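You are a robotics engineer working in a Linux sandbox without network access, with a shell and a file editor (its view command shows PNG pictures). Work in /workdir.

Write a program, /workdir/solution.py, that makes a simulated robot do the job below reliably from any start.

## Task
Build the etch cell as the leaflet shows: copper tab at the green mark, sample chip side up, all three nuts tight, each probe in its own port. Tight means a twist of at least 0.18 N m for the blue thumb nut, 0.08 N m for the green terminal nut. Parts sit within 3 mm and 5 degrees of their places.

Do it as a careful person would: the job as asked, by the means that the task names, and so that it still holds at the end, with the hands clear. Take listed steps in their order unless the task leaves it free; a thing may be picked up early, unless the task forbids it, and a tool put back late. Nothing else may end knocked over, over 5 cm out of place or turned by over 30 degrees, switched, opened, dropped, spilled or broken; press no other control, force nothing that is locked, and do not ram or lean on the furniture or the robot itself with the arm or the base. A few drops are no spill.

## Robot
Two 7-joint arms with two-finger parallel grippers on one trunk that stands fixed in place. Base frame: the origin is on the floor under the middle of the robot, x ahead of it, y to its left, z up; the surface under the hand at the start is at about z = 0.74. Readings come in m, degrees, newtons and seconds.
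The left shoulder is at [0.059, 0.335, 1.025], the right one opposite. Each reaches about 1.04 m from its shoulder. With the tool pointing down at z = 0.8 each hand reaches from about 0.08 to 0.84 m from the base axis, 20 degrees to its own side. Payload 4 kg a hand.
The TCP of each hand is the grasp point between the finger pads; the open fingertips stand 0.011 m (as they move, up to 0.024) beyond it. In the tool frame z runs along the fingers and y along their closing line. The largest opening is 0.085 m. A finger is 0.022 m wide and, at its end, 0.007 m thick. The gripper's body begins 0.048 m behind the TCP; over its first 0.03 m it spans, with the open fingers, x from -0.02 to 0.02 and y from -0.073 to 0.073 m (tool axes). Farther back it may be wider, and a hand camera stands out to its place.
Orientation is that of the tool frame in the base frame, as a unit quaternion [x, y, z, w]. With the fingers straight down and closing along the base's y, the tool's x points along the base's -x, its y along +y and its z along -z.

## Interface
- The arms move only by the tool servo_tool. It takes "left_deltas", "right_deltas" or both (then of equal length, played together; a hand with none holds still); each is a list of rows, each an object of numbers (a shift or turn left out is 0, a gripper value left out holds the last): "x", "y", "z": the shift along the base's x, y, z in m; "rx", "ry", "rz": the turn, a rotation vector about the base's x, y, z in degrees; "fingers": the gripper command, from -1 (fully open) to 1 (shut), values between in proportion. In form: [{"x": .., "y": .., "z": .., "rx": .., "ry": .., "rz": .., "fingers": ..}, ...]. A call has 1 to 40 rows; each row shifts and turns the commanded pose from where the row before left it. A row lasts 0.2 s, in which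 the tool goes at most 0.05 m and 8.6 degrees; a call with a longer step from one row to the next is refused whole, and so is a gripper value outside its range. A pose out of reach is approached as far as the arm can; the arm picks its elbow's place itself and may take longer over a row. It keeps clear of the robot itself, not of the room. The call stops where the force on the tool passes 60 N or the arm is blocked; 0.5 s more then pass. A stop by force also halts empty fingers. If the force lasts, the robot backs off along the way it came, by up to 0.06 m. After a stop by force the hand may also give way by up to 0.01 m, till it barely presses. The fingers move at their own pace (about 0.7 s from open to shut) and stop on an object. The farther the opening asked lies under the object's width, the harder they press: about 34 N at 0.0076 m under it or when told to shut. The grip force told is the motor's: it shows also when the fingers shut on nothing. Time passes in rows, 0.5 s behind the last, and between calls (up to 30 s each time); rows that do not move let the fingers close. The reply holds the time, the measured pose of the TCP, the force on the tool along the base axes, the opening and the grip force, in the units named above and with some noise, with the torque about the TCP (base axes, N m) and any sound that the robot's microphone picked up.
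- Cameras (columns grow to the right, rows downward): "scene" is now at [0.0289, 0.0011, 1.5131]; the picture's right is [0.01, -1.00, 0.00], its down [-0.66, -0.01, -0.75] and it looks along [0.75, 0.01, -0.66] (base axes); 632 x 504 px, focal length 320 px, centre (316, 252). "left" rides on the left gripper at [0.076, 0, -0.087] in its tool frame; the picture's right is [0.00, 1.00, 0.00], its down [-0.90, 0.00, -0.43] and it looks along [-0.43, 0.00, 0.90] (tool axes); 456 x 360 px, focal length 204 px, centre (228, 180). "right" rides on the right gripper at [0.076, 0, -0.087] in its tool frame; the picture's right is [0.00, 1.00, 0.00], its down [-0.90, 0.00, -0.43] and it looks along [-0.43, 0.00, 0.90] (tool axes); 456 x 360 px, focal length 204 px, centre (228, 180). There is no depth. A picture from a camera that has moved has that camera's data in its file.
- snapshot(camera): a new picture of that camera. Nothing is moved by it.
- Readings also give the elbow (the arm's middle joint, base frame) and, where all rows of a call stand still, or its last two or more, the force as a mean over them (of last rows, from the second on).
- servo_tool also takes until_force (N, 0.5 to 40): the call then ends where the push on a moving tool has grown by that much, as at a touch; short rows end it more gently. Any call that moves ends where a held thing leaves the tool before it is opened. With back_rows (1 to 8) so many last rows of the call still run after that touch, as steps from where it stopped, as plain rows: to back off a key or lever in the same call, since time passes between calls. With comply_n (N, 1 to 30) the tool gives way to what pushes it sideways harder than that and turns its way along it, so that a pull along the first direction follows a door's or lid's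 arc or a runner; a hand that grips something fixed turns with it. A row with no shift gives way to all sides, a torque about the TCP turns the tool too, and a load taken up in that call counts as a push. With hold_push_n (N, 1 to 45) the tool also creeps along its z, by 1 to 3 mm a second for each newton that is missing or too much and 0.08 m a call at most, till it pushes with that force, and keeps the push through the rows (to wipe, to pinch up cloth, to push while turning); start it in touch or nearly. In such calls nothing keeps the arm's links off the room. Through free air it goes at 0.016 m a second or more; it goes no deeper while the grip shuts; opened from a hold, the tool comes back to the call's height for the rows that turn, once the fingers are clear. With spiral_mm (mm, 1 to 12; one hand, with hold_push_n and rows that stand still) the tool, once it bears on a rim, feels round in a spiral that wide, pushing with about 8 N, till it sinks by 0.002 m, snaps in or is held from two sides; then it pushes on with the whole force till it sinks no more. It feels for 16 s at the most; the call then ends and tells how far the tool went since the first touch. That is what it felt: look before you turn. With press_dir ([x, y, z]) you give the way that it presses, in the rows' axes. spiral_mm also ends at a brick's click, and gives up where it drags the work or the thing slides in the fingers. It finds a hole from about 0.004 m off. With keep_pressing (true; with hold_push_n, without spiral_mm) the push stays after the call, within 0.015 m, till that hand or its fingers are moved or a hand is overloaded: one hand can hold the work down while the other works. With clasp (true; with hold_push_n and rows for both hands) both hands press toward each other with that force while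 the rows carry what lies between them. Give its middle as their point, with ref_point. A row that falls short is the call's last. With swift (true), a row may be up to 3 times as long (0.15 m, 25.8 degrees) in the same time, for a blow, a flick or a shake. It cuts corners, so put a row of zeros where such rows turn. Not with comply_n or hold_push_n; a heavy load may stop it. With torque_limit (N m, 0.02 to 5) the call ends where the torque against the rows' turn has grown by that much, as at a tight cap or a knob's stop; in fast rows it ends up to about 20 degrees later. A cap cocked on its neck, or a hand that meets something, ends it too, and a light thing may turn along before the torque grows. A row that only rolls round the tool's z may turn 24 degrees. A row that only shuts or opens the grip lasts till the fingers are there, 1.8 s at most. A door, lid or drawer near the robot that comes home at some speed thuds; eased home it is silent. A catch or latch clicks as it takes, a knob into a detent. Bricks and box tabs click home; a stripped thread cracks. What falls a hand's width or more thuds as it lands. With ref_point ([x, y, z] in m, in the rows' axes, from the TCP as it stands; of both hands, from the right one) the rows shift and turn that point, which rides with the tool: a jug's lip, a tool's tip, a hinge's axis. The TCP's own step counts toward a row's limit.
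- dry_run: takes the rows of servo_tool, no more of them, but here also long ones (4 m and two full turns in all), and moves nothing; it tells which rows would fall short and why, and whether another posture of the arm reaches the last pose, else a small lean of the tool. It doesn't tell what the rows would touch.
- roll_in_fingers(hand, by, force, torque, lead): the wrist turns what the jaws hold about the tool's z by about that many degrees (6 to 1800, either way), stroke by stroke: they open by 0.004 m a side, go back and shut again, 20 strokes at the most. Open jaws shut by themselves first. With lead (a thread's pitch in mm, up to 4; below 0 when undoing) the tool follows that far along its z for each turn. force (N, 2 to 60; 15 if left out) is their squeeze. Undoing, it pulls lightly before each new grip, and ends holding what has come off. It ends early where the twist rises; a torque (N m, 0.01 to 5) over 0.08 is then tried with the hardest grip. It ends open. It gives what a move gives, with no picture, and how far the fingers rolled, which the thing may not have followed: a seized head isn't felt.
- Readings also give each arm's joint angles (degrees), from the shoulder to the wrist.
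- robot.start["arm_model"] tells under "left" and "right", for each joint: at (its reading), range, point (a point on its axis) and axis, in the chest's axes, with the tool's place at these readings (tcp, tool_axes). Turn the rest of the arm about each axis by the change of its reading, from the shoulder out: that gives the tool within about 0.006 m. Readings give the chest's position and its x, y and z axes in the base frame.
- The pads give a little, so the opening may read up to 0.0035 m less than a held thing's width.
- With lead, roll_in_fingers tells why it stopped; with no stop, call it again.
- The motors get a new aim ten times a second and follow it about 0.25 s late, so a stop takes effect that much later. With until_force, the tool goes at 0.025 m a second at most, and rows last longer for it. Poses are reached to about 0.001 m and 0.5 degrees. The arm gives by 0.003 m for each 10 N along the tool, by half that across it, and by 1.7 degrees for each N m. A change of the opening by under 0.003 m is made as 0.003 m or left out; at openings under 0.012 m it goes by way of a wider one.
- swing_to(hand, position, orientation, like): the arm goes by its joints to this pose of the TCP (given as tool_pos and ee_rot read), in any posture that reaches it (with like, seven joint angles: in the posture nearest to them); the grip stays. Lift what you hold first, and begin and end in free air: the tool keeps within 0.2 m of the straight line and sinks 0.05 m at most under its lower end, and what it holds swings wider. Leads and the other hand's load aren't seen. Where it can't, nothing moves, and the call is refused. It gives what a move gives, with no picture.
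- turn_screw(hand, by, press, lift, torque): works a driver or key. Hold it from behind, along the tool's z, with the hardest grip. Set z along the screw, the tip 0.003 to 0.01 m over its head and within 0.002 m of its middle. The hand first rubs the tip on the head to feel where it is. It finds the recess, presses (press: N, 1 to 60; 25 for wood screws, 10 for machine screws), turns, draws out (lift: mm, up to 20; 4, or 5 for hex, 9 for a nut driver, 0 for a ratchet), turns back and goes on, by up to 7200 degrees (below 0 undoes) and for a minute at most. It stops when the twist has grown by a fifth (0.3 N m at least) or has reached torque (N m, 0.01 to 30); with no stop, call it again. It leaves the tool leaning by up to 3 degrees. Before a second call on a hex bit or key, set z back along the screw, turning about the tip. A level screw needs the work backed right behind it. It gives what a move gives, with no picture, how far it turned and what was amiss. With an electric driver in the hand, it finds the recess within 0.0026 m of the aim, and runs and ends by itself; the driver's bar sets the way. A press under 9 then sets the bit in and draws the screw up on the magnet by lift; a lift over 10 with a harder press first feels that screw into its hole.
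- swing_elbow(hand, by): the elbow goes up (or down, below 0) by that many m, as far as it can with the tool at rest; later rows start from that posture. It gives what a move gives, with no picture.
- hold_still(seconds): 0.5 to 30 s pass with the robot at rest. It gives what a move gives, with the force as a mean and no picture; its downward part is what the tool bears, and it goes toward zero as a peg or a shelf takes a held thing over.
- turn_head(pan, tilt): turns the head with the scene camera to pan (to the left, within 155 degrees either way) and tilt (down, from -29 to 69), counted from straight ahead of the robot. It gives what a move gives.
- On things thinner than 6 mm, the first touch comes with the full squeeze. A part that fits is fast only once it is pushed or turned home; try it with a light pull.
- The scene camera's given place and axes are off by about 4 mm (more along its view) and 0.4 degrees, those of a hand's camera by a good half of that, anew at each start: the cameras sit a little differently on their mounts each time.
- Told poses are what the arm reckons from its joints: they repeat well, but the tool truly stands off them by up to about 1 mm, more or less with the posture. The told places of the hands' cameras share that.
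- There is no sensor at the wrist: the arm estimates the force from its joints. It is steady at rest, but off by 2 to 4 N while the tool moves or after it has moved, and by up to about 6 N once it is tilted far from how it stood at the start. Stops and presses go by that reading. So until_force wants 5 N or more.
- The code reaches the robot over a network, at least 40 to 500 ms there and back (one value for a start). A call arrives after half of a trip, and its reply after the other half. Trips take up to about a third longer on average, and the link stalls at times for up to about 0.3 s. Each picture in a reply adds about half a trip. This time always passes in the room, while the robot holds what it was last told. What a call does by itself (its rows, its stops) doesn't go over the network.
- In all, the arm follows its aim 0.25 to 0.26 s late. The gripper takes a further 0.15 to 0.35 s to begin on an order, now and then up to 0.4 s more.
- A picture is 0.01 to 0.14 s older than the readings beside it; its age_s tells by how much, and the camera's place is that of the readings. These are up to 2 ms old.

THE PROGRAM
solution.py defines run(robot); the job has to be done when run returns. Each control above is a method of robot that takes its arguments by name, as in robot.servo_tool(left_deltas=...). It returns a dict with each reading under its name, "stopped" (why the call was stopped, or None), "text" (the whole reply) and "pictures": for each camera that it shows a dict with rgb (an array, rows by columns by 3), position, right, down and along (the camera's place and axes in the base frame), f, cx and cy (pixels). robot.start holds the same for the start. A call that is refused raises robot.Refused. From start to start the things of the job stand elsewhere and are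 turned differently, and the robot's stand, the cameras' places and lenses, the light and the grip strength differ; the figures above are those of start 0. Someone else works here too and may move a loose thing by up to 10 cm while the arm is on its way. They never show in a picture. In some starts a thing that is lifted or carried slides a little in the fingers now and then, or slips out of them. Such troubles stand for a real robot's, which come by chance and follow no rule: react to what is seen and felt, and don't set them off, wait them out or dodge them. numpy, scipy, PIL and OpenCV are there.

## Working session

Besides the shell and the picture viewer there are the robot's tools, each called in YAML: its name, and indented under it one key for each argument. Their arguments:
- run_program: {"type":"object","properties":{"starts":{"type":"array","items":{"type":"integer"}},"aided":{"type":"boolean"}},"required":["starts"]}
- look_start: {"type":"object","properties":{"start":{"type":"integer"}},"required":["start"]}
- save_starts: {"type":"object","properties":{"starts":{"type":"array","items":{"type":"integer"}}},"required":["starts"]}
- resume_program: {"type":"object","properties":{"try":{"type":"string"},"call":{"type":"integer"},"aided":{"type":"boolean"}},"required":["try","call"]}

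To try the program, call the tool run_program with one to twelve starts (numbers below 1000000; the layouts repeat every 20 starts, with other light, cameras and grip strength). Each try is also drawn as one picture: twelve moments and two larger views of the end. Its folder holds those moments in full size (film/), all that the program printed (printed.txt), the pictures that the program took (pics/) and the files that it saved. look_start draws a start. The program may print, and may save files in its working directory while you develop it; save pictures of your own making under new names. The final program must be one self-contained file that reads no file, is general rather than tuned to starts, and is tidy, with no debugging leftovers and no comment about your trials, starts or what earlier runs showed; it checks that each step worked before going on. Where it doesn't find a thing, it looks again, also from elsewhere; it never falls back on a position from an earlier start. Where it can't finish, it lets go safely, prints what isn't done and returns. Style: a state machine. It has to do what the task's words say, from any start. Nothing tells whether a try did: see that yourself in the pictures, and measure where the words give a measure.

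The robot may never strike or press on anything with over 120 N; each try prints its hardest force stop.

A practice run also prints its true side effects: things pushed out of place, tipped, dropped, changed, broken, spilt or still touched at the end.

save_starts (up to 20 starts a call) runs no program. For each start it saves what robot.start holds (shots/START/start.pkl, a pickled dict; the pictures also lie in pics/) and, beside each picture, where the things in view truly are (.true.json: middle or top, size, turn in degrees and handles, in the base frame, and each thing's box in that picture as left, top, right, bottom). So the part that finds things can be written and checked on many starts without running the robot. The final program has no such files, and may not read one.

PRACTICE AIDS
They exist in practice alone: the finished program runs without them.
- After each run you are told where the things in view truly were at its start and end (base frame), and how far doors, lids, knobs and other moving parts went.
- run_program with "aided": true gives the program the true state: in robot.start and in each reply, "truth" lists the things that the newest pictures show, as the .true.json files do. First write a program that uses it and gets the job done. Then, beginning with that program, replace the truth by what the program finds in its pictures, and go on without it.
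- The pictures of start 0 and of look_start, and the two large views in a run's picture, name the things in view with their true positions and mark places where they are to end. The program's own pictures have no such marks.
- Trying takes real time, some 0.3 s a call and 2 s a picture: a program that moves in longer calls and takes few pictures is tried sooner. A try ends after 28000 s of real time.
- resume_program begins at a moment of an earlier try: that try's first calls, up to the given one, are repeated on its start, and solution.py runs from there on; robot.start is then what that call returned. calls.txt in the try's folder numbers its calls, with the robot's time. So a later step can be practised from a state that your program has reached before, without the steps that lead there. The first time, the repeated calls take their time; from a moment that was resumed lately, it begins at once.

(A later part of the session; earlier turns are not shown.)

```bash
cd /workdir; cat src/a_model.py
```

```text
"""Builds the etch cell that the leaflet shows, with two arms and their hand cameras.

Lengths are in millimetres and angles in degrees; poses are 4 x 4 matrices in the base frame.
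A part's own frame lies in the middle of its underside, with x along its length and z up.
"""
import re
from collections import Counter
from dataclasses import dataclass, replace
from enum import Enum, auto
from functools import lru_cache
from itertools import islice, product

import cv2
import numpy as np
from numpy.linalg import inv, norm
from scipy.spatial.transform import Rotation


# ---------------------------------------------------------------------------------------------
# Poses
# ---------------------------------------------------------------------------------------------

UP = np.array([0.0, 0.0, 1.0])


def frame(shift=(0, 0, 0), turn=(0, 0, 0)):
    """The pose with this origin and rotation vector."""
    pose = np.eye(4)
    pose[:3, :3] = cv2.Rodrigues(np.radians(np.asarray(turn, float)))[0]
    pose[:3, 3] = shift
    return pose


def level(position, yaw=0.0):
    return frame(position, (0, 0, yaw))


def shifted(pose, by):
    return frame(by) @ pose


def raised(pose, by):
    return shifted(pose, by * UP)


def at_height(pose, z):
    return raised(pose, z - pose[2, 3])


def turned(pose, turn, about):
    """The pose turned by a rotation vector of the base frame about a point."""
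    return frame(about, turn) @ shifted(pose, -np.asarray(about, float))


def carry(pose, points):
    return np.asarray(points, float) @ pose[:3, :3].T + pose[:3, 3]


def turn_between(start, end):
    return Rotation.from_matrix(end[:3, :3] @ start[:3, :3].T).as_rotvec(degrees=True)


def between(start, end, share):
    """The pose that lies this share of the way from start to end."""
    return shifted(turned(start, share * turn_between(start, end), start[:3, 3]), share * (end - start)[:3, 3])


def turn_onto(start, end):
    """The smallest rotation vector that takes one direction into another."""
    axis = np.cross(start, end)
    if norm(axis) < 1e-9:
        return np.array([0.0 if np.dot(start, end) > 0 else 180.0, 0.0, 0.0])
    return axis / norm(axis) * np.degrees(np.arctan2(norm(axis), np.dot(start, end)))


def bearing(vector):
    return np.degrees(np.arctan2(vector[1], vector[0]))


def heading(angle):
    return np.array([np.cos(np.radians(angle)), np.sin(np.radians(angle)), 0.0])


def yaw_of(pose):
    return bearing(pose[:3, 0])


def tilt_of(pose):
    return np.degrees(np.arccos(np.clip(pose[2, 2], -1, 1)))


def apart(first, second):
    """The distance of two poses in the table's plane."""
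    return norm(first[:2, 3] - second[:2, 3])


def circle(radius, z, count=24):
    angles = np.linspace(0, 2 * np.pi, count, endpoint=False)
    return np.c_[radius * np.cos(angles), radius * np.sin(angles), np.full(count, z)]


# ---------------------------------------------------------------------------------------------
# The kit
# ---------------------------------------------------------------------------------------------

@dataclass(frozen=True)
class Colour:
    """A range of hue (degrees), saturation and value, with soft borders."""
    hue: tuple = (0, 360)
    saturation: tuple = (-1, 2)
    value: tuple = (-1, 2)

    def match(self, hsv):
        def within(x, limits, soft):
            return np.clip(0.5 + np.minimum(x - limits[0], limits[1] - x) / soft, 0, 1)

        match = within(hsv[..., 1], self.saturation, 0.06) * within(hsv[..., 2], self.value, 0.08)
        half = (self.hue[1] - self.hue[0]) / 2
        if half < 180:
            off = (hsv[..., 0] - self.hue[0] - half + 180) % 360 - 180
            grey = within(hsv[..., 1], (-1, 0.1), 0.06) * (self.saturation[0] < 0)     # greys suit any hue
            match = match * np.maximum(within(off, (-half, half), 6), grey)
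        return match

    def paled(self, share):
        """The range widened to take in the colour under glare."""
        return replace(self, saturation=(share * self.saturation[0], self.saturation[1]))

    def bleached(self):
        """What is left of the colour where glare all but blinds the camera."""
        return Colour((self.hue[0] - 20, self.hue[1] + 20), (0.05, 2), (0.92, 2))


@dataclass(frozen=True)
class Box:
    length: float
    width: float
    bottom: float
    top: float
    x: float = 0.0
    y: float = 0.0

    def corners(self):
        return np.array([(self.x + i * self.length / 2, self.y + j * self.width / 2, z)
                         for z in (self.bottom, self.top) for i, j in ((-1, -1), (1, -1), (1, 1), (-1, 1))])

    def outline(self, footed=True):
        return Outline([tuple(c[:2]) for c in self.corners()[[0, 1, 2, 3, 0]]], self.top, self.top - self.bottom, footed)


@dataclass(frozen=True, eq=False)
class Outline:
    """The edge of a top face, with the face to its left and a wall of some depth under it."""
    path: list
    z: float
    depth: float
    footed: bool = True     # whether the wall's foot stands out against the background


@dataclass(frozen=True, eq=False)
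class Slab:
    """A part made of boxes, known by the edges of its top faces. The fingers take it by boxes[0]."""
    name: str
    colour: Colour
    boxes: tuple
    outlines: tuple
    holes: tuple = ()           # x, radius, z and depth of each
    turns: tuple = (0, 180)     # the yaws at which it looks the same

    @property
    def width(self):
        return self.boxes[0].width

    @property
    def height(self):
        return max(box.top for box in self.boxes)

    @lru_cache(maxsize=None)
    def hull(self):
        return np.vstack([box.corners() for box in self.boxes])


@dataclass(frozen=True, eq=False)
class Round:
    """A turned part: a stack of drums. The fingers take it where it is widest."""
    name: str
    colour: Colour
    drums: tuple                # the diameter, bottom and top of each, from below
    bore: float = 0.0           # the diameter of what shows in the middle of its faces

    @property
    def width(self):
        return max(drum[0] for drum in self.drums)

    @property
    def height(self):
        return self.drums[-1][2]

    @property
    def low(self):
        return min(bottom for diameter, bottom, _ in self.drums if diameter == self.width)

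    @property
    def high(self):
        return max(top for diameter, _, top in self.drums if diameter == self.width)

    @property
    def middle(self):
        return (self.low + self.high) / 2

    @property
    def boxes(self):
        return tuple(Box(diameter, diameter, bottom, top) for diameter, bottom, top in self.drums)

    @lru_cache(maxsize=None)
    def hull(self):
        return np.vstack([circle(diameter / 2, z) for diameter, bottom, top in self.drums
                          for z in np.linspace(bottom, top, int((top - bottom) / 12) + 2)])

    def drums_toward(self, z):
        """The drums in the order in which they cover each other for an eye at this height."""
        return sorted(self.drums, key=lambda drum: -max(drum[1] - z, z - drum[2]))


def middle_of(kind, pose):
    return carry(pose, (kind.middle if isinstance(kind, Round) else kind.height / 2) * UP)


def underside(kind, pose):
    return carry(pose, kind.hull())[:, 2].min()


TABLE_Z = 740.0
STUD_X, STUD_TOP = 86.0, 78.0               # in the base's frame
TERMINAL_Y, TERMINAL_TOP = -58.0, 19.0      # in the copper plate's frame
TRAY_FLOOR, RAIL_TOP = 8.0, 16.0
TIP_GAP = 0.7                               # between the fingertips and what a part lies on


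def plate(name, colour, width, thickness, window):
    box = Box(196, width, 0, thickness)
    holes = tuple((x, r, thickness, thickness) for x, r in ((-STUD_X, 4.7), (STUD_X, 4.7), (0, window)))
    return Slab(name, colour, (box,), (box.outline(),), holes)


def tray(name, fittings):
    rims = [Box(4, 300, 0, 11, x=s * 118) for s in (-1, 1)] + [Box(240, 4, 0, 11, y=s * 148) for s in (-1, 1)]
    return Slab(name, Colour((155, 192), (0.15, 0.7), (0.2, 2)), (Box(240, 300, 0, TRAY_FLOOR), *rims, *fittings),
                (Box(240, 300, 0, 11).outline(),))


def probe(name, colour):
    return Round(name, colour, ((5, 0, 44), (14, 44, 68), (3.5, 68, 75)))


BASE = Slab("base", Colour((185, 240), (-1, 0.45), (0.15, 0.68)),
            (Box(230, 150, 0, 20), Box(8, 8, 20, STUD_TOP, x=-STUD_X), Box(8, 8, 20, STUD_TOP, x=STUD_X)),
            (Box(230, 150, 0, 20).outline(),))
COPPER = Slab("copper plate", Colour((5, 40), (0.36, 2), (0.2, 2)),
              (Box(196, 36, 0, 5), Box(24, 48, 0, 5, y=-42), Box(6, 6, 5, TERMINAL_TOP, y=TERMINAL_Y)),
              (Outline([(-98, -18), (-12, -18), (-12, -66), (12, -66), (12, -18), (98, -18), (98, 18), (-98, 18),
                        (-98, -18)], 5, 5),),
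              ((-STUD_X, 4.7, 5, 5), (STUD_X, 4.7, 5, 5)), turns=(0,))
BEIGE = plate("beige sample plate", Colour((30, 62), (0.16, 0.5), (0.4, 2)), 48, 10, 15.7)
SEAL = plate("black seal plate", Colour(saturation=(-1, 0.33), value=(-1, 0.40)), 44, 5, 10)
BODY = Slab("white cell body", Colour(saturation=(-1, 0.15), value=(0.55, 2)),
            (Box(100, 52, 12, 55), Box(196, 52, 0, 12)),
            (Box(100, 52, 12, 55).outline(footed=False),
             Outline([(-44.5, -20), (-44.5, 20), (44.5, 20), (44.5, -20), (-44.5, -20)], 55, 43, footed=False),
             Outline([(50, -26), (98, -26), (98, 26), (50, 26)], 12, 12),
             Outline([(-50, 26), (-98, 26), (-98, -26), (-50, -26)], 12, 12)),
            ((-STUD_X, 4.6, 12, 12), (STUD_X, 4.6, 12, 12)))
PORTS_X = (-34.5, -11.5, 11.5, 34.5)
LID = Slab("grey lid", Colour((170, 290), (-1, 0.24), (0.4, 0.95)),
           (Box(100, 52, 6, 16), Box(87, 39, 0, 6)), (Box(100, 52, 6, 16).outline(),),
           tuple((x, 3.4, 16, 16) for x in PORTS_X))
RACK = Box(170, 26, TRAY_FLOOR, 54, y=122)
RACK_X = (-66, -22, 22, 66)
PLATE_TRAY = tray("plate tray", [Box(8, 230, TRAY_FLOOR, RAIL_TOP, x=s * 54, y=25) for s in (-1, 1)])
CELL_TRAY = tray("cell tray", [RACK])
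# The leaflet leans back behind the trays; this is the space that the hands leave to it, in the cell tray's frame.
LEAFLET = Slab("leaflet", Colour(), tuple(Box(440, 200, 0, z + 15, x=-288, y=286 + 0.56 * z) for z in range(0, 270, 15)), ())

GREEN = Colour((100, 153), (0.3, 2), (0.12, 2))
BLUE = Colour((207, 236), (0.36, 2), (0.2, 2))
BRASS = Colour((25, 62), (0.4, 2), (0.3, 2))
WARMTH = np.array([1.0, 0.0, -1.0])         # red less blue
CHIP = Round("purple chip sample", Colour((240, 300), (0.16, 2), (0.12, 2)), ((28, 0, 1), (29.8, 1, 9)), 11)
FILLED_WINDOW = Round("chip in its window", CHIP.colour, ((31.4, 0, 10),))
RING = Round("orange ring", Colour((5, 35), (0.36, 2), (0.25, 2)), ((22, 0, 5),), 9.5)
THUMB_NUT = Round("blue thumb nut", BLUE, ((17, 0, 5), (26.5, 5, 16)), 8)
TERMINAL_NUT = Round("green terminal nut", GREEN, ((14, 0, 5), (21.5, 5, 16)), 6)
NUTS = (THUMB_NUT, TERMINAL_NUT)
RED_PROBE = probe("red probe", Colour((340, 372), (0.4, 2), (0.2, 2)))
BLUE_PROBE = probe("blue probe", BLUE)
BLACK_PROBE = probe("black probe", Colour(saturation=(-1, 0.35), value=(-1, 0.42)))
YELLOW_PROBE = probe("yellow probe", Colour((40, 66), (0.48, 2), (0.3, 2)))
PROBES = (RED_PROBE, BLUE_PROBE, BLACK_PROBE, YELLOW_PROBE)     # from left to right, seen from the green mark


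@dataclass(eq=False)
class Thing:
    kind: object
    pose: np.ndarray = None     # None while its place isn't known
    seated: bool = False        # whether it is on the cell, and goes where that goes


@dataclass(frozen=True)
class Thread:
    pitch: float
    length: float               # how far the nut has to be screwed down
    tight: float                # the twist in N m that counts as tight
    twist: float                # and the one to tighten it to


@dataclass(frozen=True, eq=False)
class Step:
    """One line of the leaflet: a kind of part and its seat in the frame of the part that guides it."""
    kind: object
    host: Slab
    seat: tuple
    entry: float                # how high over its seat the part first meets its guide
    play: float                 # how well it has to be lined up with it
    thread: Thread = None
    drop: float = 0.0           # how high over its seat the fingers have to let go
    lowest_tips: float = TIP_GAP    # how far they have to stay over its underside


def on_studs(kind, x, z, play=1.1, thread=None):
    return Step(kind, BASE, (x, 0, z), STUD_TOP - z, play, thread)


STEPS = (
    on_studs(COPPER, 0, 21),
    on_studs(BEIGE, 0, 26),
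    Step(CHIP, BEIGE, (0, 0, 0), 10, 0.5, drop=7, lowest_tips=3.8),
    on_studs(SEAL, 0, 36),
    on_studs(BODY, 0, 41),
    *(on_studs(RING, x, 53) for x in (-STUD_X, STUD_X)),
    *(on_studs(THUMB_NUT, x, 58, 0.7, Thread(1.25, 7.5, 0.18, 0.3)) for x in (-STUD_X, STUD_X)),
    Step(TERMINAL_NUT, COPPER, (0, TERMINAL_Y, 5), TERMINAL_TOP - 5, 0.7, Thread(1.0, 6, 0.08, 0.16)),
    Step(LID, BODY, (0, 0, 49), 6, 0.6, lowest_tips=7.5),
    *(Step(kind, LID, (x, 0, -28), 44, 0.5) for kind, x in zip(PROBES[::-1], PORTS_X[::-1])),
)


# ---------------------------------------------------------------------------------------------
# The hand
# ---------------------------------------------------------------------------------------------

WIDEST = 85.0
PAD_HALF = 11.0
DOWN = frame(turn=(0, 180, 0))
CAMERA_IN_TOOL = frame((76, 0, -87), (0, -25.5, 0)) @ level((0, 0, 0), 90)


def tool_pose(position, yaw, tilt=0.0):
    """Fingers down, turned about the vertical, then tilted about the closing line (camera side up)."""
    return level(position, yaw) @ DOWN @ frame(turn=(0, tilt, 0))


def fingertip(opening):
    """How far the fingertips stand beyond the TCP; their links swing on an arc."""
    return np.sqrt(57.5 ** 2 - (opening / 2 - 5.5) ** 2) - 33.6


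def finger_solids(opening):
    """Convex pieces of the fingers and their links, as (half width, profile in y and z)."""
    y, z = opening / 2, fingertip(opening)
    return [(PAD_HALF, [(y, z), (y + 7, z), (y + 8, z - 38), (y, z - 38)]),
            (8.0, [(y + 7, z - 4), (y + 12, z - 14), (y + 15, z - 40), (y + 7, z - 40)]),
            (19.5, [(y + 1, z - 42), (y + 9, z - 38), (y + 16, z - 46), (24, -85), (5, -78)]),
            (14.0, [(y + 12, z - 42), (y + 32, z - 48), (72, -85), (30, -100), (y + 12, z - 55)])]


def gripper_hulls(opening):
    """The corner points of each convex piece of the gripper that its camera can see."""
    hulls = [np.array([(x, side * y, z) for x in (-half, half) for y, z in profile])
             for half, profile in finger_solids(opening) for side in (-1, 1)]
    return hulls + [np.array(list(product((-20, 18), (-30, 30), (-52, -80))), float)]


@lru_cache(maxsize=None)
def hand_points(opening):
    """Points on the outside of the fingers, the palm, the camera and the wrist, and a margin for each."""
    pieces = []
    for spacing, (half, profile) in zip((3.5, 8, 6, 8), finger_solids(opening)):
        xs = np.linspace(-half, half, int(2 * half / spacing) + 2)
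        edge = np.vstack([np.linspace(start, end, int(norm(np.subtract(end, start)) / (1.6 * spacing)) + 2)[:-1]
                          for start, end in zip(profile, profile[1:] + profile[:1])])
        pieces.append([(x, side * y, z) for y, z in edge for x in xs for side in (-1, 1)])
    pieces += [list(product(np.linspace(-20, 20, 7), np.linspace(-30, 30, 9), (-48,))),
               list(product(np.linspace(45, 85, 5), np.linspace(-45, 45, 7), (-150,))),
               carry(CAMERA_IN_TOOL, list(product((-17, 0, 17), (-17, 0, 17), (-30, -15, 0)))),
               *(circle(radius, z, 20) for radius, z in ((36, -75), (40, -100), (47, -140), (47, -200), (50, -300)))]
    margins = [0, 0, 1, 1, 2] + [8] * (len(pieces) - 5)
    return np.vstack(pieces), np.repeat(margins, [len(piece) for piece in pieces]).astype(float)
```

```bash
cd /workdir; sed -n 1,330p src/f_job.py
```

```text
# ---------------------------------------------------------------------------------------------
# The job
# ---------------------------------------------------------------------------------------------

class State(Enum):
    SURVEY = auto()
    NEXT_STEP = auto()
    LOCATE = auto()
    SEARCH = auto()
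    CHOOSE = auto()
    DRAG = auto()
    PICK = auto()
    SET_DOWN = auto()
    ALIGN = auto()
    INSERT = auto()
    TIGHTEN = auto()
    CHECK = auto()
    INSPECT = auto()
    RECOVER = auto()
    FINISH = auto()
    DONE = auto()


SURVEY_PLACES = ((540, 40), (640, 190), (540, 330), (640, 450))     # for the left hand; mirrored for the right
SURVEY_ROLLS = (90, 170, 240, 40)       # each new sweep looks from another side
MOST_TROUBLES = 10                      # in one step


class Job:
    def __init__(self, robot):
        self.link = Link(robot)
        self.hands = [Hand(self.link, name) for name in ("left", "right")]
        self.hand = self.hands[0]
        self.world = World()
        self.state = State.SURVEY
        self.done = {}          # the part that each finished step has put in place
        self.step = STEPS[0]
        self.thing = None       # the part of the current step
        self.views = []         # the current hand's newest pictures of it
        self.plan = None
        self.to_seat = False    # whether the plan takes the part to its seat, not just to a better place
        self.held = None        # the part's pose in the tool's frame
        self.doubted = None     # where a part last seemed to be gone as the hand came to take it
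        self.outdated = True    # whether the whole table has to be looked at anew
        self.troubles, self.detours = Counter(), Counter()      # for each step
        self.fumbles = 0        # picks in a row that did not get hold of the part
        self.drags = 0          # since a part was last taken
        self.misses = 0         # tries to feed the held part onto its guide
        self.sweeps = 0

    def run(self):
        while self.state is not State.DONE:
            self.state = self.advance()

    def advance(self):
        try:
            return getattr(self, self.state.name.lower())()
        except Trouble as trouble:
            self.troubles[self.step] += 1
            print(f"{self.step.kind.name}: {trouble}")
            return State.RECOVER if self.troubles[self.step] < MOST_TROUBLES else State.FINISH

    # Helpers for moving and looking

    def use(self, hand):
        """Makes this the working hand, with the other one out of its way."""
        if hand is not self.hand:
            self.rise()
            self.views = []
        self.hand = hand
        for other in self.hands:
            if other is not hand:
                other.park()

    def clear_height(self):
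        """The height of the TCP at which the hand, with what it holds, passes over everything."""
        if self.held is None:
            return self.world.top() + 45
        return self.world.top(but=self.thing) + 15 + max(30, carry(self.held, self.thing.kind.hull())[:, 2].max())

    def rise(self):
        if self.hand.pose[2, 3] < self.clear_height() - 3:
            self.hand.move(at_height(self.hand.pose, self.clear_height()))

    def look_from(self, pose):
        self.hand.travel(pose, self.clear_height(), step=45.0 if self.held is None else 28.0)
        return self.hand.look()

    def look_at(self, point, distance):
        """Two pictures of the point, from the sides where least stands in the way. Each new try varies them."""
        distance, others = max(distance, self.clear_height() - point[2]), self.world.screens(but=self.thing)
        change = 20 * ((self.troubles[self.step] + self.detours[self.step] + 1) % 3 - 1)
        poses = [self.hand.facing(point, distance, roll + change) for roll in (165, 85, 235, 45)]
        poses.sort(key=lambda pose: hidden_share((pose @ CAMERA_IN_TOOL)[:3, 3], point, others) // 0.2)
        self.rise()
        self.hand.set_fingers(WIDEST)
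        self.views = [self.look_from(pose) for pose in poses[:2]]

    def sweep(self, hand, nearer=0):
        """Pictures of the hand's half of the table."""
        self.use(hand)
        hand.set_fingers(WIDEST)
        roll = SURVEY_ROLLS[self.sweeps % len(SURVEY_ROLLS)]
        return [self.look_from(hand.upright(np.array((x - nearer, hand.side * y, 950.0)), roll)) for x, y in SURVEY_PLACES]

    def calibrate_hand(self):
        hand, base = self.hand, self.world.base.pose
        fit = calibrate([self.look_from(hand.upright(base[:3, 3] + 160 * UP, roll)) for roll in (30, 100, 170, 240)], base)
        if fit.quality < 0.7:
            hand.mount[:] = 0
            raise Trouble(f"the {hand.name} camera could not be calibrated")
        hand.height_error, hand.calibrated = fit.pose[2, 3] - TABLE_Z, True
        self.world.move_base(at_height(fit.pose, TABLE_Z))

    def sight_cell(self, view):
        if not self.world.sight_cell(view, self.carried(view)):
            self.outdated = True
            raise Trouble("the base is not where it was")

    # Helpers for the held part

    def carried(self, view):
        """What the hand held in this view."""
        return [] if self.held is None else [Thing(self.thing.kind, view.tool @ self.held)]

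    def sight_before_pick(self, view):
        """Makes sure that the part is still there, if this view can tell."""
        thing, kind, others = self.thing, self.thing.kind, self.world.screens(but=self.thing)
        if isinstance(kind, Slab):
            fit = fit_edges(kind, thing.pose, [view], (3, 3, 0, 0, 0, 2))
        elif hidden_share(view.eye, middle_of(kind, thing.pose), others) > 0.2:
            return
        elif tilt_of(thing.pose) < 50:
            fit = fit_round(kind, thing.pose, [view], (3, 3, 0, 0, 0, 0), others)
        else:
            fit, middle = fit_patch(kind, thing.pose, [view], (2, 2, 2, 0, 0, 0)), middle_of(kind, thing.pose)
            seen = view.on_plane(view.project(middle_of(kind, fit.pose)), middle[2])       # one picture tells no depth
            fit.pose = shifted(thing.pose, seen - middle)
        if believed(kind, fit, expected=True) and apart(fit.pose, thing.pose) < 4:
            thing.pose = self.plan.start = at_height(between(fit.pose, thing.pose, 0.5), thing.pose[2, 3])
        elif self.doubted is None or norm(self.doubted - middle_of(kind, thing.pose)) > 3:
            # If it is then found at the same place again, it is this view that fails.
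            self.doubted = middle_of(kind, thing.pose)
            raise Trouble("it is no longer where it was seen")

    def check_hold(self):
        if not self.hand.holds(self.thing.kind.width):
            raise Trouble("it is no longer in the fingers")

    def sight_held(self, view, doubt=0.6):
        """The held part's pose by a picture. doubt tells how far along the pads it may sit from where it is taken to."""
        self.check_hold()
        kind, before = self.thing.kind, view.tool @ self.held
        plumb = np.degrees(np.arctan2(-view.tool[2, 0], -view.tool[2, 2]))      # a part slides downward between the pads
        pads = view.tool @ frame((fingertip(kind.width) - grip_band(kind)[1]) * UP, (0, plumb, 0))
        slab = isinstance(kind, Slab)
        sigma = (4, 0.4, 3, 0.5, 4, 0.4) if slab else (doubt, 0.2, 0, 0, 0, 0)
        fit = fit_edges(kind, before, [view], sigma, axes=pads, known=True)
        moved = not slab and norm((fit.pose - before)[:3, 3]) > doubt + 0.8
        if moved or not believed(kind, fit):
            # One picture hardly tells a round part's depth, so that is only left free once it seems to have slid.
            sigma = (4, 0.4, 4, 0.5, 6, 0.4) if slab else (doubt, 0.2, 4, 0, 4, 0)
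            slid = best_of(fit_edges(kind, shifted(before, z * pads[:3, 2]), [view], sigma, axes=pads, known=True)
                           for z in (0, 4, -4, 8))
            fit = slid if slid.quality >= fit.quality + (0 if moved else 0.1) else fit
        if believed(kind, fit, expected=True):
            return fit.pose
        if kind in PROBES:      # it shows little of itself, and its port can be felt for
            return before
        raise Trouble("it does not sit in the fingers as it should")

    def measure_held(self, view, doubt=0.6):
        self.held = inv(view.tool) @ self.sight_held(view, doubt)

    def caught(self):
        """Whether the held part has caught on something, and been pushed up in the fingers."""
        view, hull = self.hand.look(), self.thing.kind.hull()
        return (carry(self.sight_held(view), hull) - carry(view.tool @ self.held, hull))[:, 2].max() > 2.2

    def release(self):
        if self.held is not None:
            self.thing.pose, self.held = self.hand.pose @ self.held, None
        self.hand.set_fingers(self.thing.kind.width + 2 * FINGER_GAP)
        self.hand.feel(raised(self.hand.pose, 12), 4)

    def over_seat(self, height):
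        """The tool's pose that has the held part at this height over its seat."""
        goal = self.world.seat(self.step, like=self.plan.goal)
        if self.step.thread:
            tool = goal @ self.plan.grip
            return shifted(tool, goal[:3, 3] + height * UP - (tool @ self.held)[:3, 3])
        return raised(goal, height) @ inv(self.held)

    def height_over_seat(self):
        return (self.hand.pose @ self.held - self.world.seat(self.step))[2, 3]

    def missed(self, again=True):
        """Backs off the guide, to try again or to put the part back and take it anew."""
        self.misses += 1
        self.hand.feel(at_height(self.hand.pose, self.over_seat(self.step.entry + 10)[2, 3]), 3, force=25)
        if self.misses > 3 or not again:
            raise Trouble("it does not go in")
        return State.ALIGN

    def seated(self, step, thing, views):
        """Whether the pictures show the part in this step's seat; if so, the step is done."""
        if not self.world.sight_seated(step, thing, views):
            return False
        self.done[step] = thing
        return True

    # Helpers for planning

    def seat_target(self):
        step = self.step
        seat = raised(self.world.seat(step, like=self.thing.pose), step.drop)
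        # Only from above can the camera tell where a probe's tip is.
        pitches = IN_LINE if step.thread else CAMERA_ABOVE if step.kind in PROBES else ANY_PITCH
        return Target(spun(seat) if isinstance(step.kind, Round) else [seat], step.entry - step.drop, step.lowest_tips, pitches)

    def spot_targets(self):
        """Ways to set the part down in front of the base, the most useful first."""
        kind = self.thing.kind
        spot = free_spot(self.world.base.pose, self.world.things(but=self.thing), 110 if isinstance(kind, Slab) else 60)
        upright = level((*spot, TABLE_Z), yaw_of(self.world.base.pose))
        if isinstance(kind, Slab):      # a slanting grip, whose fingertips stand out under the slab, has to let go early
            return [Target([upright @ level(gap * UP, turn + side * off) for turn in kind.turns for side in (-1, 1)],
                           lowest_tips=TIP_GAP - gap) for gap in (0, 4) for off in (0, 45, 90)]
        lying = centred_at(kind, np.array((*spot, TABLE_Z + kind.width / 2)), 90)
        return [Target(spun(upright))] * (kind not in PROBES) + [Target([
            turned(lying, way * UP, middle_of(kind, lying)) @ level((0, 0, 0), over)
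            for way in (60, 90, 120, 240, 270, 300) for over in (0, 180)])]

    def can_go_straight(self):
        """Whether the part lies so that its pose in the fingers will be known well enough for its seat."""
        kind, pose = self.thing.kind, self.thing.pose
        if kind in PROBES and abs(tilt_of(pose) - 90) < 0.1:
            return part_room(self.world.things(but=self.thing), kind, pose) > 3     # so it rests on nothing else
        return tilt_of(pose) < 8 or kind is COPPER

    def plan_move(self):
        """Finds the best way to the part's seat or, failing that, to a better place; returns whether there is one."""
        direct = [self.seat_target()] if self.can_go_straight() else []
        hands = sorted(self.hands, key=lambda hand: hand is not self.hand)
        for gap, target, hand in product((FINGER_GAP, CRAMPED_GAP), direct + self.spot_targets(), hands):
            for plan in islice(plan_moves(self.thing, target, [hand], self.world.things(but=self.thing), gap), 12):
                self.use(hand)
                take, leave = plan.start @ plan.grip, plan.goal @ plan.grip
                if hand.can_follow([take, raised(take, LIFT), raised(leave, target.entry + 15), leave]):
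                    self.plan, self.to_seat, self.thing.pose = plan, target in direct, plan.start
                    return True
        return False

    def count_detour(self):
        self.detours[self.step] += 1
        if self.detours[self.step] % 6 == 0:
            raise Trouble("it does not get any nearer to its seat")

    # States

    def survey(self):
        """Finds the things of the job, and calibrates both cameras on the base."""
        world, views = self.world, []
        if self.thing is None:
            for hand in self.hands:
                hand.park()
        for hand in self.hands:
            views += self.sweep(hand)
            found = world.find_base(views)
            if found and not hand.calibrated:
                self.calibrate_hand()
        self.sweeps += 1
        if not found:
            raise Trouble("the base was not seen")
        for hand in self.hands:
            if not hand.calibrated:
                self.use(hand)
                self.calibrate_hand()
        world.find_all(views)
        self.outdated = False
        return State.NEXT_STEP

    def next_step(self):
        step = next((step for step in STEPS if step not in self.done), None)
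        if step is None:
            return State.INSPECT
        self.step, seat = step, self.world.seat(step)
        loose = [thing for thing in self.world.parts if thing.kind is step.kind and thing not in self.done.values()]
        self.thing = min(loose, key=lambda thing: np.inf if thing.pose is None else apart(thing.pose, seat))
        return State.LOCATE

    def locate(self):
        """Looks at the part from two sides, close by."""
        step, thing, world = self.step, self.thing, self.world
        if thing.pose is None:
            return State.SEARCH
        point, seat = middle_of(thing.kind, thing.pose), world.seat(step)
        self.use(min(self.hands, key=lambda hand: (max(norm((point - hand.shoulder)[:2]), 690), norm(seat[:3, 3] - hand.shoulder))))
        self.look_at(point, 125 if isinstance(thing.kind, Slab) else 100)
        if apart(thing.pose, seat) < 25:
            self.sight_cell(self.views[-1])
            if step.thread and world.sight_on_stud(step, thing, self.views):
                return State.TIGHTEN
            if not step.thread and self.seated(step, thing, self.views):
                return State.NEXT_STEP
        thing.seated = False
        fit = world.fit(thing, thing.pose, self.views)
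        if not believed(thing.kind, fit):
            world.refuted.append(replace(thing))
            return State.SEARCH
        thing.pose = fit.pose
        if step.thread and norm((middle_of(thing.kind, thing.pose) - world.seat(step)[:3, 3])[:2]) < 10:
            return State.TIGHTEN        # so near to the stud, it can only be on it
        return State.CHOOSE

    def search(self):
        """Looks for the part in the newest pictures, then all over the table."""
        print(f"{self.step.kind.name}: looking for it")
        self.count_detour()
        if self.views and self.world.find(self.thing, self.views):
            return State.LOCATE
        views = []
        self.sweeps += 1
        for hand in sorted(self.hands, key=lambda hand: hand is not self.hand):
            views += self.sweep(hand, nearer=130 * (self.sweeps % 2))
            if self.world.find(self.thing, views):
                return State.LOCATE
        raise Trouble("it is nowhere to be seen")
```

```bash
cd /workdir; sed -n 330,560p src/f_job.py; cat src/e_world.py
```

```text
        raise Trouble("it is nowhere to be seen")

    def choose(self):
        upright_probe = self.thing.kind in PROBES and tilt_of(self.thing.pose) < 45
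        if (self.fumbles < 2 or upright_probe) and self.plan_move():
            return State.PICK
        if upright_probe:
            raise Trouble("no way was found to take it")
        return State.DRAG

    def drag(self):
        """Draws a part that the fingers can't get round into the open, under their tips."""
        obstacles = self.world.things(but=self.thing)
        shifts = drag_shifts(self.thing, obstacles, 20 if self.drags < 2 else 6)[:3]
        self.fumbles, self.drags = 0, self.drags + 1
        for hand, tool, shift in islice(plan_drags(self.thing, shifts, self.hands, obstacles), 20):
            self.use(hand)
            if hand.can_follow([raised(tool, LIFT), tool, shifted(tool, shift)]):
                break
        else:
            raise Trouble("no way was found to take it")
        hand.set_fingers(0)
        hand.travel(raised(tool, 25), self.clear_height())
        if not hand.feel(raised(tool, 5), 4):
            raise Trouble("the fingers met something on the way down")
        hand.feel(raised(tool, -5), 1, force=5)
        hand.drag(shift)
        self.thing.pose = shifted(self.thing.pose, 0.7 * shift)
        self.rise()
        self.count_detour()
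        return State.LOCATE

    def pick(self):
        hand, thing, kind, grip = self.hand, self.thing, self.thing.kind, self.plan.grip
        hand.set_fingers(kind.width + 2 * self.plan.gap)
        self.sight_before_pick(self.look_from(raised(thing.pose @ grip, 32)))
        goal = thing.pose @ grip
        self.fumbles += 1
        if not (hand.feel(raised(goal, 5), 4) and hand.feel(goal, 1.5)) and hand.pose[2, 3] > goal[2, 3] + 1.5:
            raise Trouble("the fingers met something on the way down")
        hand.set_fingers(0)
        if not hand.holds(kind.width):
            raise Trouble("the fingers did not get hold of it")
        self.fumbles = self.drags = self.misses = 0
        # The fingers centre the part and turn it square to their pads.
        off = inv(goal) @ hand.pose
        self.held = inv(grip @ frame((off[0, 3], 0, off[2, 3]), (0, turn_between(np.eye(4), off)[1], 0)))
        hand.move(raised(hand.pose, LIFT), step=14)
        self.measure_held(hand.look(), doubt=1.5)
        return State.ALIGN if self.to_seat else State.SET_DOWN

    def set_down(self):
        self.measure_held(self.look_from(raised(self.plan.goal, 25) @ inv(self.held)))
        self.lower(self.plan.goal)
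        self.release()
        self.count_detour()
        return State.LOCATE

    def lower(self, place):
        """Lowers the held part to a place, or till it touches."""
        goal = place @ inv(self.held)
        if self.hand.feel(raised(goal, 5), 3):
            self.hand.feel(goal, 1)
        elif self.thing.kind in PROBES and tilt_of(place) < 8:
            self.hand.spiral()

    def align(self):
        """Brings the part just over its guide, measuring both in the same pictures."""
        hand, step = self.hand, self.step
        goal = self.over_seat(step.entry + 8)
        goal, base = at_height(goal, max(goal[2, 3], self.clear_height())), self.world.base.pose
        if step.kind in (RING, THUMB_NUT) and (inv(base) @ hand.pose)[0, 3] * step.seat[0] < 0:
            # A small part goes to the far stud in front of the open body, not over it.
            hand.travel(shifted(goal, base[:3, :3] @ (-step.seat[0], -120, 0)), self.clear_height(), step=28.0)
        view = self.look_from(goal)
        self.measure_held(view)
        steep = tilt_of(view.tool @ DOWN) < 35      # else the camera sees too little of the cell to measure it
        if steep:
            self.sight_cell(view)
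            self.world.sight_host(step, view, self.carried(view))
        for height in (6, 4.5, 3, 2):
            if not hand.feel(self.over_seat(step.entry + height), 4):
                return self.missed()
            view = hand.look()
            self.check_hold()
            if steep:
                self.world.sight_cell(view, self.carried(view), doubt=0.5)      # from this near, its ends may not show
                self.world.sight_host(step, view, self.carried(view))
            points = carry(self.held, step.kind.hull())
            errors = carry(view.tool, points) - carry(self.over_seat(step.entry + height), points)
            if norm(errors[:, :2], axis=1).max() < step.play:
                break
        return State.INSERT

    def insert(self):
        """Feeds the part onto its guide, looks whether it has caught on it, and lowers it to its seat."""
        hand, step = self.hand, self.step
        end = step.thread.length if step.thread else step.drop
        first = max(step.entry - 7, end)
        hand.feel(self.over_seat(first), 1.2)
        if step.kind in PROBES and self.height_over_seat() > first + 2:
            hand.spiral()
            if self.height_over_seat() > first:
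                return self.missed()
            self.release()
            return State.CHECK
        if self.caught():
            return self.missed(again=isinstance(step.kind, Slab))
        if self.height_over_seat() > first + 2:
            return self.missed()
        if first < end + 4 or hand.feel(self.over_seat(end + 3), 3, force=9):
            hand.feel(self.over_seat(end - 2 * bool(step.thread)), 1)
        if self.height_over_seat() > end + 2 and step.kind not in PROBES:      # a probe that binds slides home once let go
            return self.missed()
        if step.thread:
            return State.TIGHTEN
        self.release()
        return State.CHECK

    def tighten(self):
        """Screws the nut down till the twist is reached, and again till it turns no further."""
        if self.held is None:
            self.reach_round_nut()
        hand, thing, thread = self.hand, self.thing, self.step.thread
        thing.pose, thing.seated, self.held = hand.pose @ self.held, True, None
        lowest = raised(hand.pose, (self.world.seat(self.step) - thing.pose)[2, 3])
        back, forth = (self.roll_room(lowest, way) for way in (1, -1))
        cramped, back, forth = back + forth < 360, min(back, 55), min(forth, 55)
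        start = turned(hand.pose, cramped * back * UP, lowest[:3, 3])
        turned_by, free, tight = 0.0, cramped, False
        while turned_by < 360 * (thread.length / thread.pitch + 2.5):
            here = at_height(start, max(start[2, 3] - thread.pitch * turned_by / 360, lowest[2, 3]))
            # Beside the cell's body the hand has room for short strokes only.
            if free and hand.stroke(here, back + forth, thing.kind.width, thread):
                turned_by += back + forth
                continue
            hand.set_fingers(thing.kind.width + 2 * FINGER_GAP)
            hand.move(here)
            was_tight, (rolled, tight) = tight, hand.screw(back + forth if cramped else 720, thread)
            turned_by += max(rolled, 20)
            if was_tight and tight and rolled < 60:     # the pads may ride over a corner of the knob before they bite
                self.release()
                return State.CHECK
            free = cramped and not tight
        raise Trouble("it does not get tight")

    def roll_room(self, tool, way):
        """How far the hand, with the nut in its seat, can roll one way (1 is counterclockwise); 180 if all round."""
        things, width = self.world.things(but=self.thing), self.thing.kind.width
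        return next((angle - 1 for angle in range(1, 181)
                     if hand_room(things, turned(tool, way * angle * UP, tool[:3, 3]), width) < 1.5), 180)

    def reach_round_nut(self):
        """Brings the open fingers round a nut that is already on its stud."""
        thing, seat = self.thing, self.world.seat(self.step)
        thing.pose = raised(seat, np.clip((middle_of(thing.kind, thing.pose) - middle_of(thing.kind, seat))[2], 0, self.step.thread.length))
        plans = plan_moves(thing, self.seat_target(), self.hands, self.world.things(but=thing))
        self.plan = next(plans, None)
        if self.plan is None:
            raise Trouble("no way was found to take it")
        self.use(self.plan.hand)
        self.hand.set_fingers(thing.kind.width + 2 * FINGER_GAP)
        goal = at_height(self.plan.goal, thing.pose[2, 3]) @ self.plan.grip
        self.sight_cell(self.look_from(at_height(goal, self.clear_height())))
        if not self.hand.feel(at_height(self.world.seat(self.step, like=self.plan.goal), thing.pose[2, 3]) @ self.plan.grip, 3):
            raise Trouble("the fingers met something on the way down")
        self.held = inv(self.plan.grip)

    def check(self):
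        """Looks whether the part is in its seat."""
        self.look_at(middle_of(self.step.kind, self.world.seat(self.step)), 100)
        self.world.sight_cell(self.views[-1])
        self.world.sight_host(self.step, self.views[-1], [])
        if not self.seated(self.step, self.thing, self.views):
            raise Trouble("it is not seen in its seat")
        return State.NEXT_STEP

    def inspect(self):
        """Looks over the finished cell; a probe that is no longer in its port is put there again."""
        ports = [step for step in STEPS if step.kind in PROBES]
        self.look_at(np.mean([middle_of(step.kind, self.world.seat(step)) for step in ports], axis=0), 100)
        self.sight_cell(self.views[-1])
        for step in ports:
            if not self.seated(step, self.done[step], self.views):
                self.done.pop(step).seated = False
                raise Trouble(f"the {step.kind.name} is no longer in its port")
        return State.FINISH

    def empty_hand(self):
        """Puts back what the hand holds where it was taken from, and gets the hand clear."""
        hand = self.hand
        if self.held is not None and hand.holds(self.thing.kind.width):
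            hand.travel(raised(self.plan.start @ inv(self.held), LIFT), self.clear_height(), step=28.0)
            self.lower(self.plan.start)
        elif self.held is not None:
            self.thing.pose, self.held = at_height(hand.pose @ self.held, TABLE_Z + TRAY_FLOOR), None
        if self.thing is not None and hand.pose[2, 3] < self.clear_height() - 3 or self.held is not None:
            self.release()
        self.rise()

    def recover(self):
        """Starts the step afresh; after repeated trouble, with a new look at the whole table."""
        self.empty_hand()
        return State.SURVEY if self.outdated or self.troubles[self.step] % 3 == 0 else State.NEXT_STEP

    def finish(self):
        """Leaves the hands empty and clear, and tells what isn't done."""
        for action in (self.empty_hand, *(hand.park for hand in self.hands)):
            try:
                action()
            except Trouble as trouble:
                print(f"While getting clear: {trouble}")
        missing = [step.kind.name for step in STEPS if step not in self.done]
        print(f"Not done: {', '.join(missing)}." if missing else "The etch cell is built.")
        return State.DONE


def run(robot):
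    Job(robot).run()


# ---------------------------------------------------------------------------------------------
# What is where
# ---------------------------------------------------------------------------------------------

# The quality from which a fit is believed. Standing probes show only their heads, and the black one little contrast.
GOOD_SLAB, GOOD_ROUND, GOOD_FALLEN, GOOD_PROBE, GOOD_BLACK_PROBE = 0.72, 0.8, 0.75, 0.65, 0.35


def believed(kind, fit, expected=False):
    """Whether the fit is good enough; less will do where the part was expected."""
    if isinstance(kind, Slab):
        good = GOOD_SLAB
    elif tilt_of(fit.pose) > 50:
        good = GOOD_FALLEN
    else:
        good = GOOD_BLACK_PROBE if kind is BLACK_PROBE else GOOD_PROBE if kind in PROBES else GOOD_ROUND
    return fit.quality > good * (0.75 if expected else 1) and underside(kind, fit.pose) > TABLE_Z - 6


def inside(point, thing):
    """Whether the point lies well within the thing's outline, and well under its top."""
    x, y, z = carry(inv(thing.pose), point)
    return any(min(box.length / 2 - abs(x - box.x), box.width / 2 - abs(y - box.y), box.top - z) > 7 for box in thing.kind.boxes)


class World:
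    def __init__(self):
        self.base, self.plate_tray, self.cell_tray = Thing(BASE), Thing(PLATE_TRAY), Thing(CELL_TRAY)
        self.parts = [Thing(step.kind) for step in STEPS]
        self.refuted = []       # parts that seemed to be somewhere, but were not found there from close by

    def things(self, but=None):
        """All things whose places are known."""
        things = [self.base, self.plate_tray, self.cell_tray, Thing(LEAFLET, self.cell_tray.pose), *self.parts]
        return [thing for thing in things if thing.pose is not None and thing is not but]

    def screens(self, but=None):
        """The things that can hide others."""
        return [thing for thing in self.things(but) if thing.kind is not LEAFLET]

    def top(self, but=None):
        return max((carry(thing.pose, thing.kind.hull())[:, 2].max() for thing in self.screens(but)), default=TABLE_Z)

    def host(self, step):
        return next(thing for thing in (self.base, *self.parts) if thing.kind is step.host)

    def seat(self, step, like=None):
        """Where the step's part belongs; of the ways round that it may lie, the one nearest to a given pose."""
        seat = self.host(step).pose @ frame(step.seat)
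        if like is None:
            return seat
        if isinstance(step.kind, Round):
            return level(seat[:3, 3], yaw_of(like))
        return max((seat @ level((0, 0, 0), turn) for turn in step.kind.turns), key=lambda pose: pose[:3, 0] @ like[:3, 0])

    def move_base(self, pose):
        for thing in self.parts:
            if thing.seated:
                thing.pose = pose @ inv(self.base.pose) @ thing.pose
        self.base.pose = pose

    # Searching pictures

    def find_base(self, views):
        """Finds the base anywhere, and tells its ends apart by the green mark."""
        fits = [fit_edges(BASE, pose, views, (10, 10, 3, 0, 0, 5)) for pose in slab_candidates(BASE, views, TABLE_Z)]
        mark = np.array(list(product(np.linspace(-15, 15, 7), (-72, -70), (20,))))
        for fit in sorted(fits, key=lambda f: -f.quality):
            for pose in (fit.pose, fit.pose @ level((0, 0, 0), 180)):
                green = np.concatenate([GREEN.match(view.colours(carry(pose, mark))) for view in views])
                if fit.quality > 0.55 and green.sum() > max(5, 0.3 * len(green)):
                    self.move_base(pose)
                    return True
        return False

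    def find_trays(self, views):
        """Finds the trays on either side of the base; their fittings stand at the far end."""
        for pose in reversed(slab_candidates(CELL_TRAY, views, TABLE_Z)):
            tray = self.plate_tray if pose[1, 3] > self.base.pose[1, 3] else self.cell_tray
            fit = fit_edges(tray.kind, pose if pose[0, 1] > 0 else pose @ level((0, 0, 0), 180), views, (10, 10, 0, 0, 0, 5))
            if fit.quality > 0.5:
                tray.pose = fit.pose

    def find_all(self, views):
        """Finds the trays and the loose parts. A probe that wasn't seen is first sought in a free slot of the rack."""
        self.find_trays(views)
        loose = [thing for thing in self.parts if not thing.seated]
        for thing in loose:
            thing.pose = None
        for thing in sorted(loose, key=lambda thing: (isinstance(thing.kind, Round), thing.kind is not BODY)):
            (self.find_in_slots if thing.kind in PROBES else self.find)(thing, views)
        for thing in loose:
            if thing.kind in PROBES and thing.pose is None:
                thing.pose = next((slot for slot in self.slots() if not self.taken(thing.kind, slot)), None)

    def slots(self):
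        """Where a probe may stand: in the rack, or in a port of the lid."""
        rack = [] if self.cell_tray.pose is None else [self.cell_tray.pose @ frame((x, RACK.y, RACK.top - 44)) for x in RACK_X]
        return rack + [self.seat(step) for step in STEPS if step.kind in PROBES and self.host(step).seated]

    def find(self, thing, views):
        """Looks for a loose part anywhere in the pictures; returns whether it was found."""
        kind, thing.pose = thing.kind, None
        if isinstance(kind, Slab):
            return self.find_slab(thing, views)
        if kind in PROBES and self.find_in_slots(thing, views):
            return True
        guesses = (centred_at(kind, point) for z in (755, 790, 850) for point in round_candidates(kind, views, z))
        guesses = sorted((guess for guess in guesses if not self.taken(kind, guess)), key=lambda guess: self.doubts(kind, guess))
        return self.accept(thing, (self.fit(thing, guess, views) for guess in guesses))

    def find_slab(self, thing, views):
        """Looks for a slab on the table and the trays first, then higher up on the cell."""
        def merit(fit):
            return fit.quality - 0.1 * self.doubts(thing.kind, fit.pose)

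        fits = []
        for z in range(12, 100, 20):
            tier = [self.fit(thing, guess, views) for guess in slab_candidates(thing.kind, views, TABLE_Z + z)]
            fits += [fit for fit in tier if self.plausible(thing.kind, fit)]
            if any(merit(fit) > 0.83 for fit in fits):
                break
        return self.accept(thing, sorted(fits, key=merit, reverse=True))

    def doubts(self, kind, pose):
        """How often such a part was sought there in vain."""
        return sum(other.kind is kind and apart(other.pose, pose) < 30 for other in self.refuted)

    def find_in_slots(self, thing, views):
        fits = [self.fit_in_slot(thing, slot, views) for slot in self.slots()]
        return self.accept(thing, sorted(fits, key=lambda fit: -fit.quality))

    def accept(self, thing, fits):
        """Gives the thing the pose of the first plausible fit; returns whether there was one."""
        thing.pose = next((fit.pose for fit in fits if self.plausible(thing.kind, fit)), None)
        return thing.pose is not None

    def plausible(self, kind, fit):
        afloat = isinstance(kind, Round) and room_among(self.things(), carry(raised(fit.pose, -15), kind.hull())) > 3
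        return believed(kind, fit) and in_workspace(fit.pose[:3, 3]) and not afloat and not self.taken(kind, fit.pose)

    def taken(self, kind, pose):
        """Whether a part at this pose would be inside something, or where another part of its sort is."""
        point = middle_of(kind, pose)
        return any(inside(point, thing) for thing in self.things() if isinstance(thing.kind, Slab)) or any(
            isinstance(other.kind, type(kind)) and norm(middle_of(other.kind, other.pose) - point) < 11
            for other in self.parts if other.pose is not None)

    def fit(self, thing, guess, views):
        """Fits a loose part that is within a centimetre of the guess."""
        kind, others = thing.kind, self.screens(but=thing)
        if isinstance(kind, Slab):
            fit = fit_slab(kind, guess, views, [other for other in others if other.kind is BODY])
            return Fit(self.rested(kind, fit.pose), fit.quality)
        point = middle_of(kind, guess)
        for slot in self.slots() if kind in PROBES else ():
            if norm((slot[:3, 3] - point)[:2]) < 40 and believed(kind, fit := self.fit_in_slot(thing, slot, views)):
                return fit
        views = nearest_views(views, point, others)
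        fit = fit_any_way_up(kind, point, views, others) if views else Fit(guess, 0.0)
        return Fit(self.rested(kind, fit.pose), fit.quality)

    def fit_in_slot(self, thing, slot, views):
        kind, others = thing.kind, [other for other in self.screens() if other.kind not in PROBES]
        views = nearest_views(views, middle_of(kind, slot), others)
        return confirmed(kind, fit_round(kind, slot, views, (3, 3, 0, 0, 0, 0), others), views)

    @staticmethod
    def rested(kind, pose):
        """The pose, set level on the table, a tray's floor or its rails if it is all but there."""
        axis = pose[:3, 2]
        for way, slack in ((UP, 1.5), (-UP, 8), (heading(bearing(axis)), 12)):
            turn = turn_onto(axis, way)
            if norm(turn) < slack:
                pose = turned(pose, turn, middle_of(kind, pose))
                gap = min((TABLE_Z + floor - underside(kind, pose) for floor in (0, TRAY_FLOOR, RAIL_TOP)), key=abs)
                return raised(pose, gap) if abs(gap) < 3 else pose
        return pose

    # Following the cell

    def sight_cell(self, view, carried=(), doubt=3.0):
        """Measures the base anew, with what is on it; returns whether it was seen. doubt tells how far it may be off."""
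        guess, others = at_height(self.base.pose, TABLE_Z), [*self.screens(but=self.base), *carried]
        fit = best_of(fit_edges(BASE, guess, [view], (doubt, doubt, 0.3, 0, 0, doubt / 3), spans, others, known=True)
                      for spans in (NARROW, WIDE)[:1 + (doubt > 1)])
        if believed(BASE, fit):
            self.move_base(fit.pose)
        return believed(BASE, fit)

    def sight_host(self, step, view, carried):
        """Measures where the part that guides this step lies within its play."""
        host = self.host(step)
        if host is not self.base:
            fit = fit_edges(host.kind, host.pose, [view], (0.4, 0.4, 0, 0, 0, 0.3), NARROW,
                            [*self.screens(but=host), *carried])
            if believed(host.kind, fit):
                host.pose = fit.pose

    def fit_in_seat(self, step, thing, views, height=0.0):
        """The part's fit if it is seen this high over the step's seat; else None."""
        kind, place, others = thing.kind, raised(self.seat(step), height), self.screens(but=thing)
        if isinstance(kind, Slab):
            fit = fit_edges(kind, place, views, (1, 1, 3, 1, 2, 1), others=[t for t in others if t.kind in PROBES])
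        else:
            fit = fit_edges(FILLED_WINDOW if kind is CHIP else kind, place, views, (1, 1, 3, 3, 3, 0), (4, *NARROW), others)
        there = believed(kind, fit, expected=True) and norm((fit.pose - place)[:3, 3]) < 3 and tilt_of(fit.pose) < 5
        return fit if there else None

    def sight_on_stud(self, step, thing, views):
        """Whether a nut is seen on its stud, screwed down or not."""
        fits = [fit for share in (0, 0.5, 1) if (fit := self.fit_in_seat(step, thing, views, share * step.thread.length))]
        if fits:
            thing.pose = best_of(fits).pose
        return bool(fits)

    def sight_seated(self, step, thing, views):
        """Whether the part is seen in the step's seat. If so, it takes on the seat's axes, whichever way round it lies."""
        fit, seat = self.fit_in_seat(step, thing, views), self.seat(step)
        if fit is None or step.kind is CHIP and not shows_chip(seat, views):
            return False
        thing.pose, thing.seated = at_height(level(fit.pose[:3, 3], yaw_of(fit.pose)), seat[2, 3]), True
        return True
```

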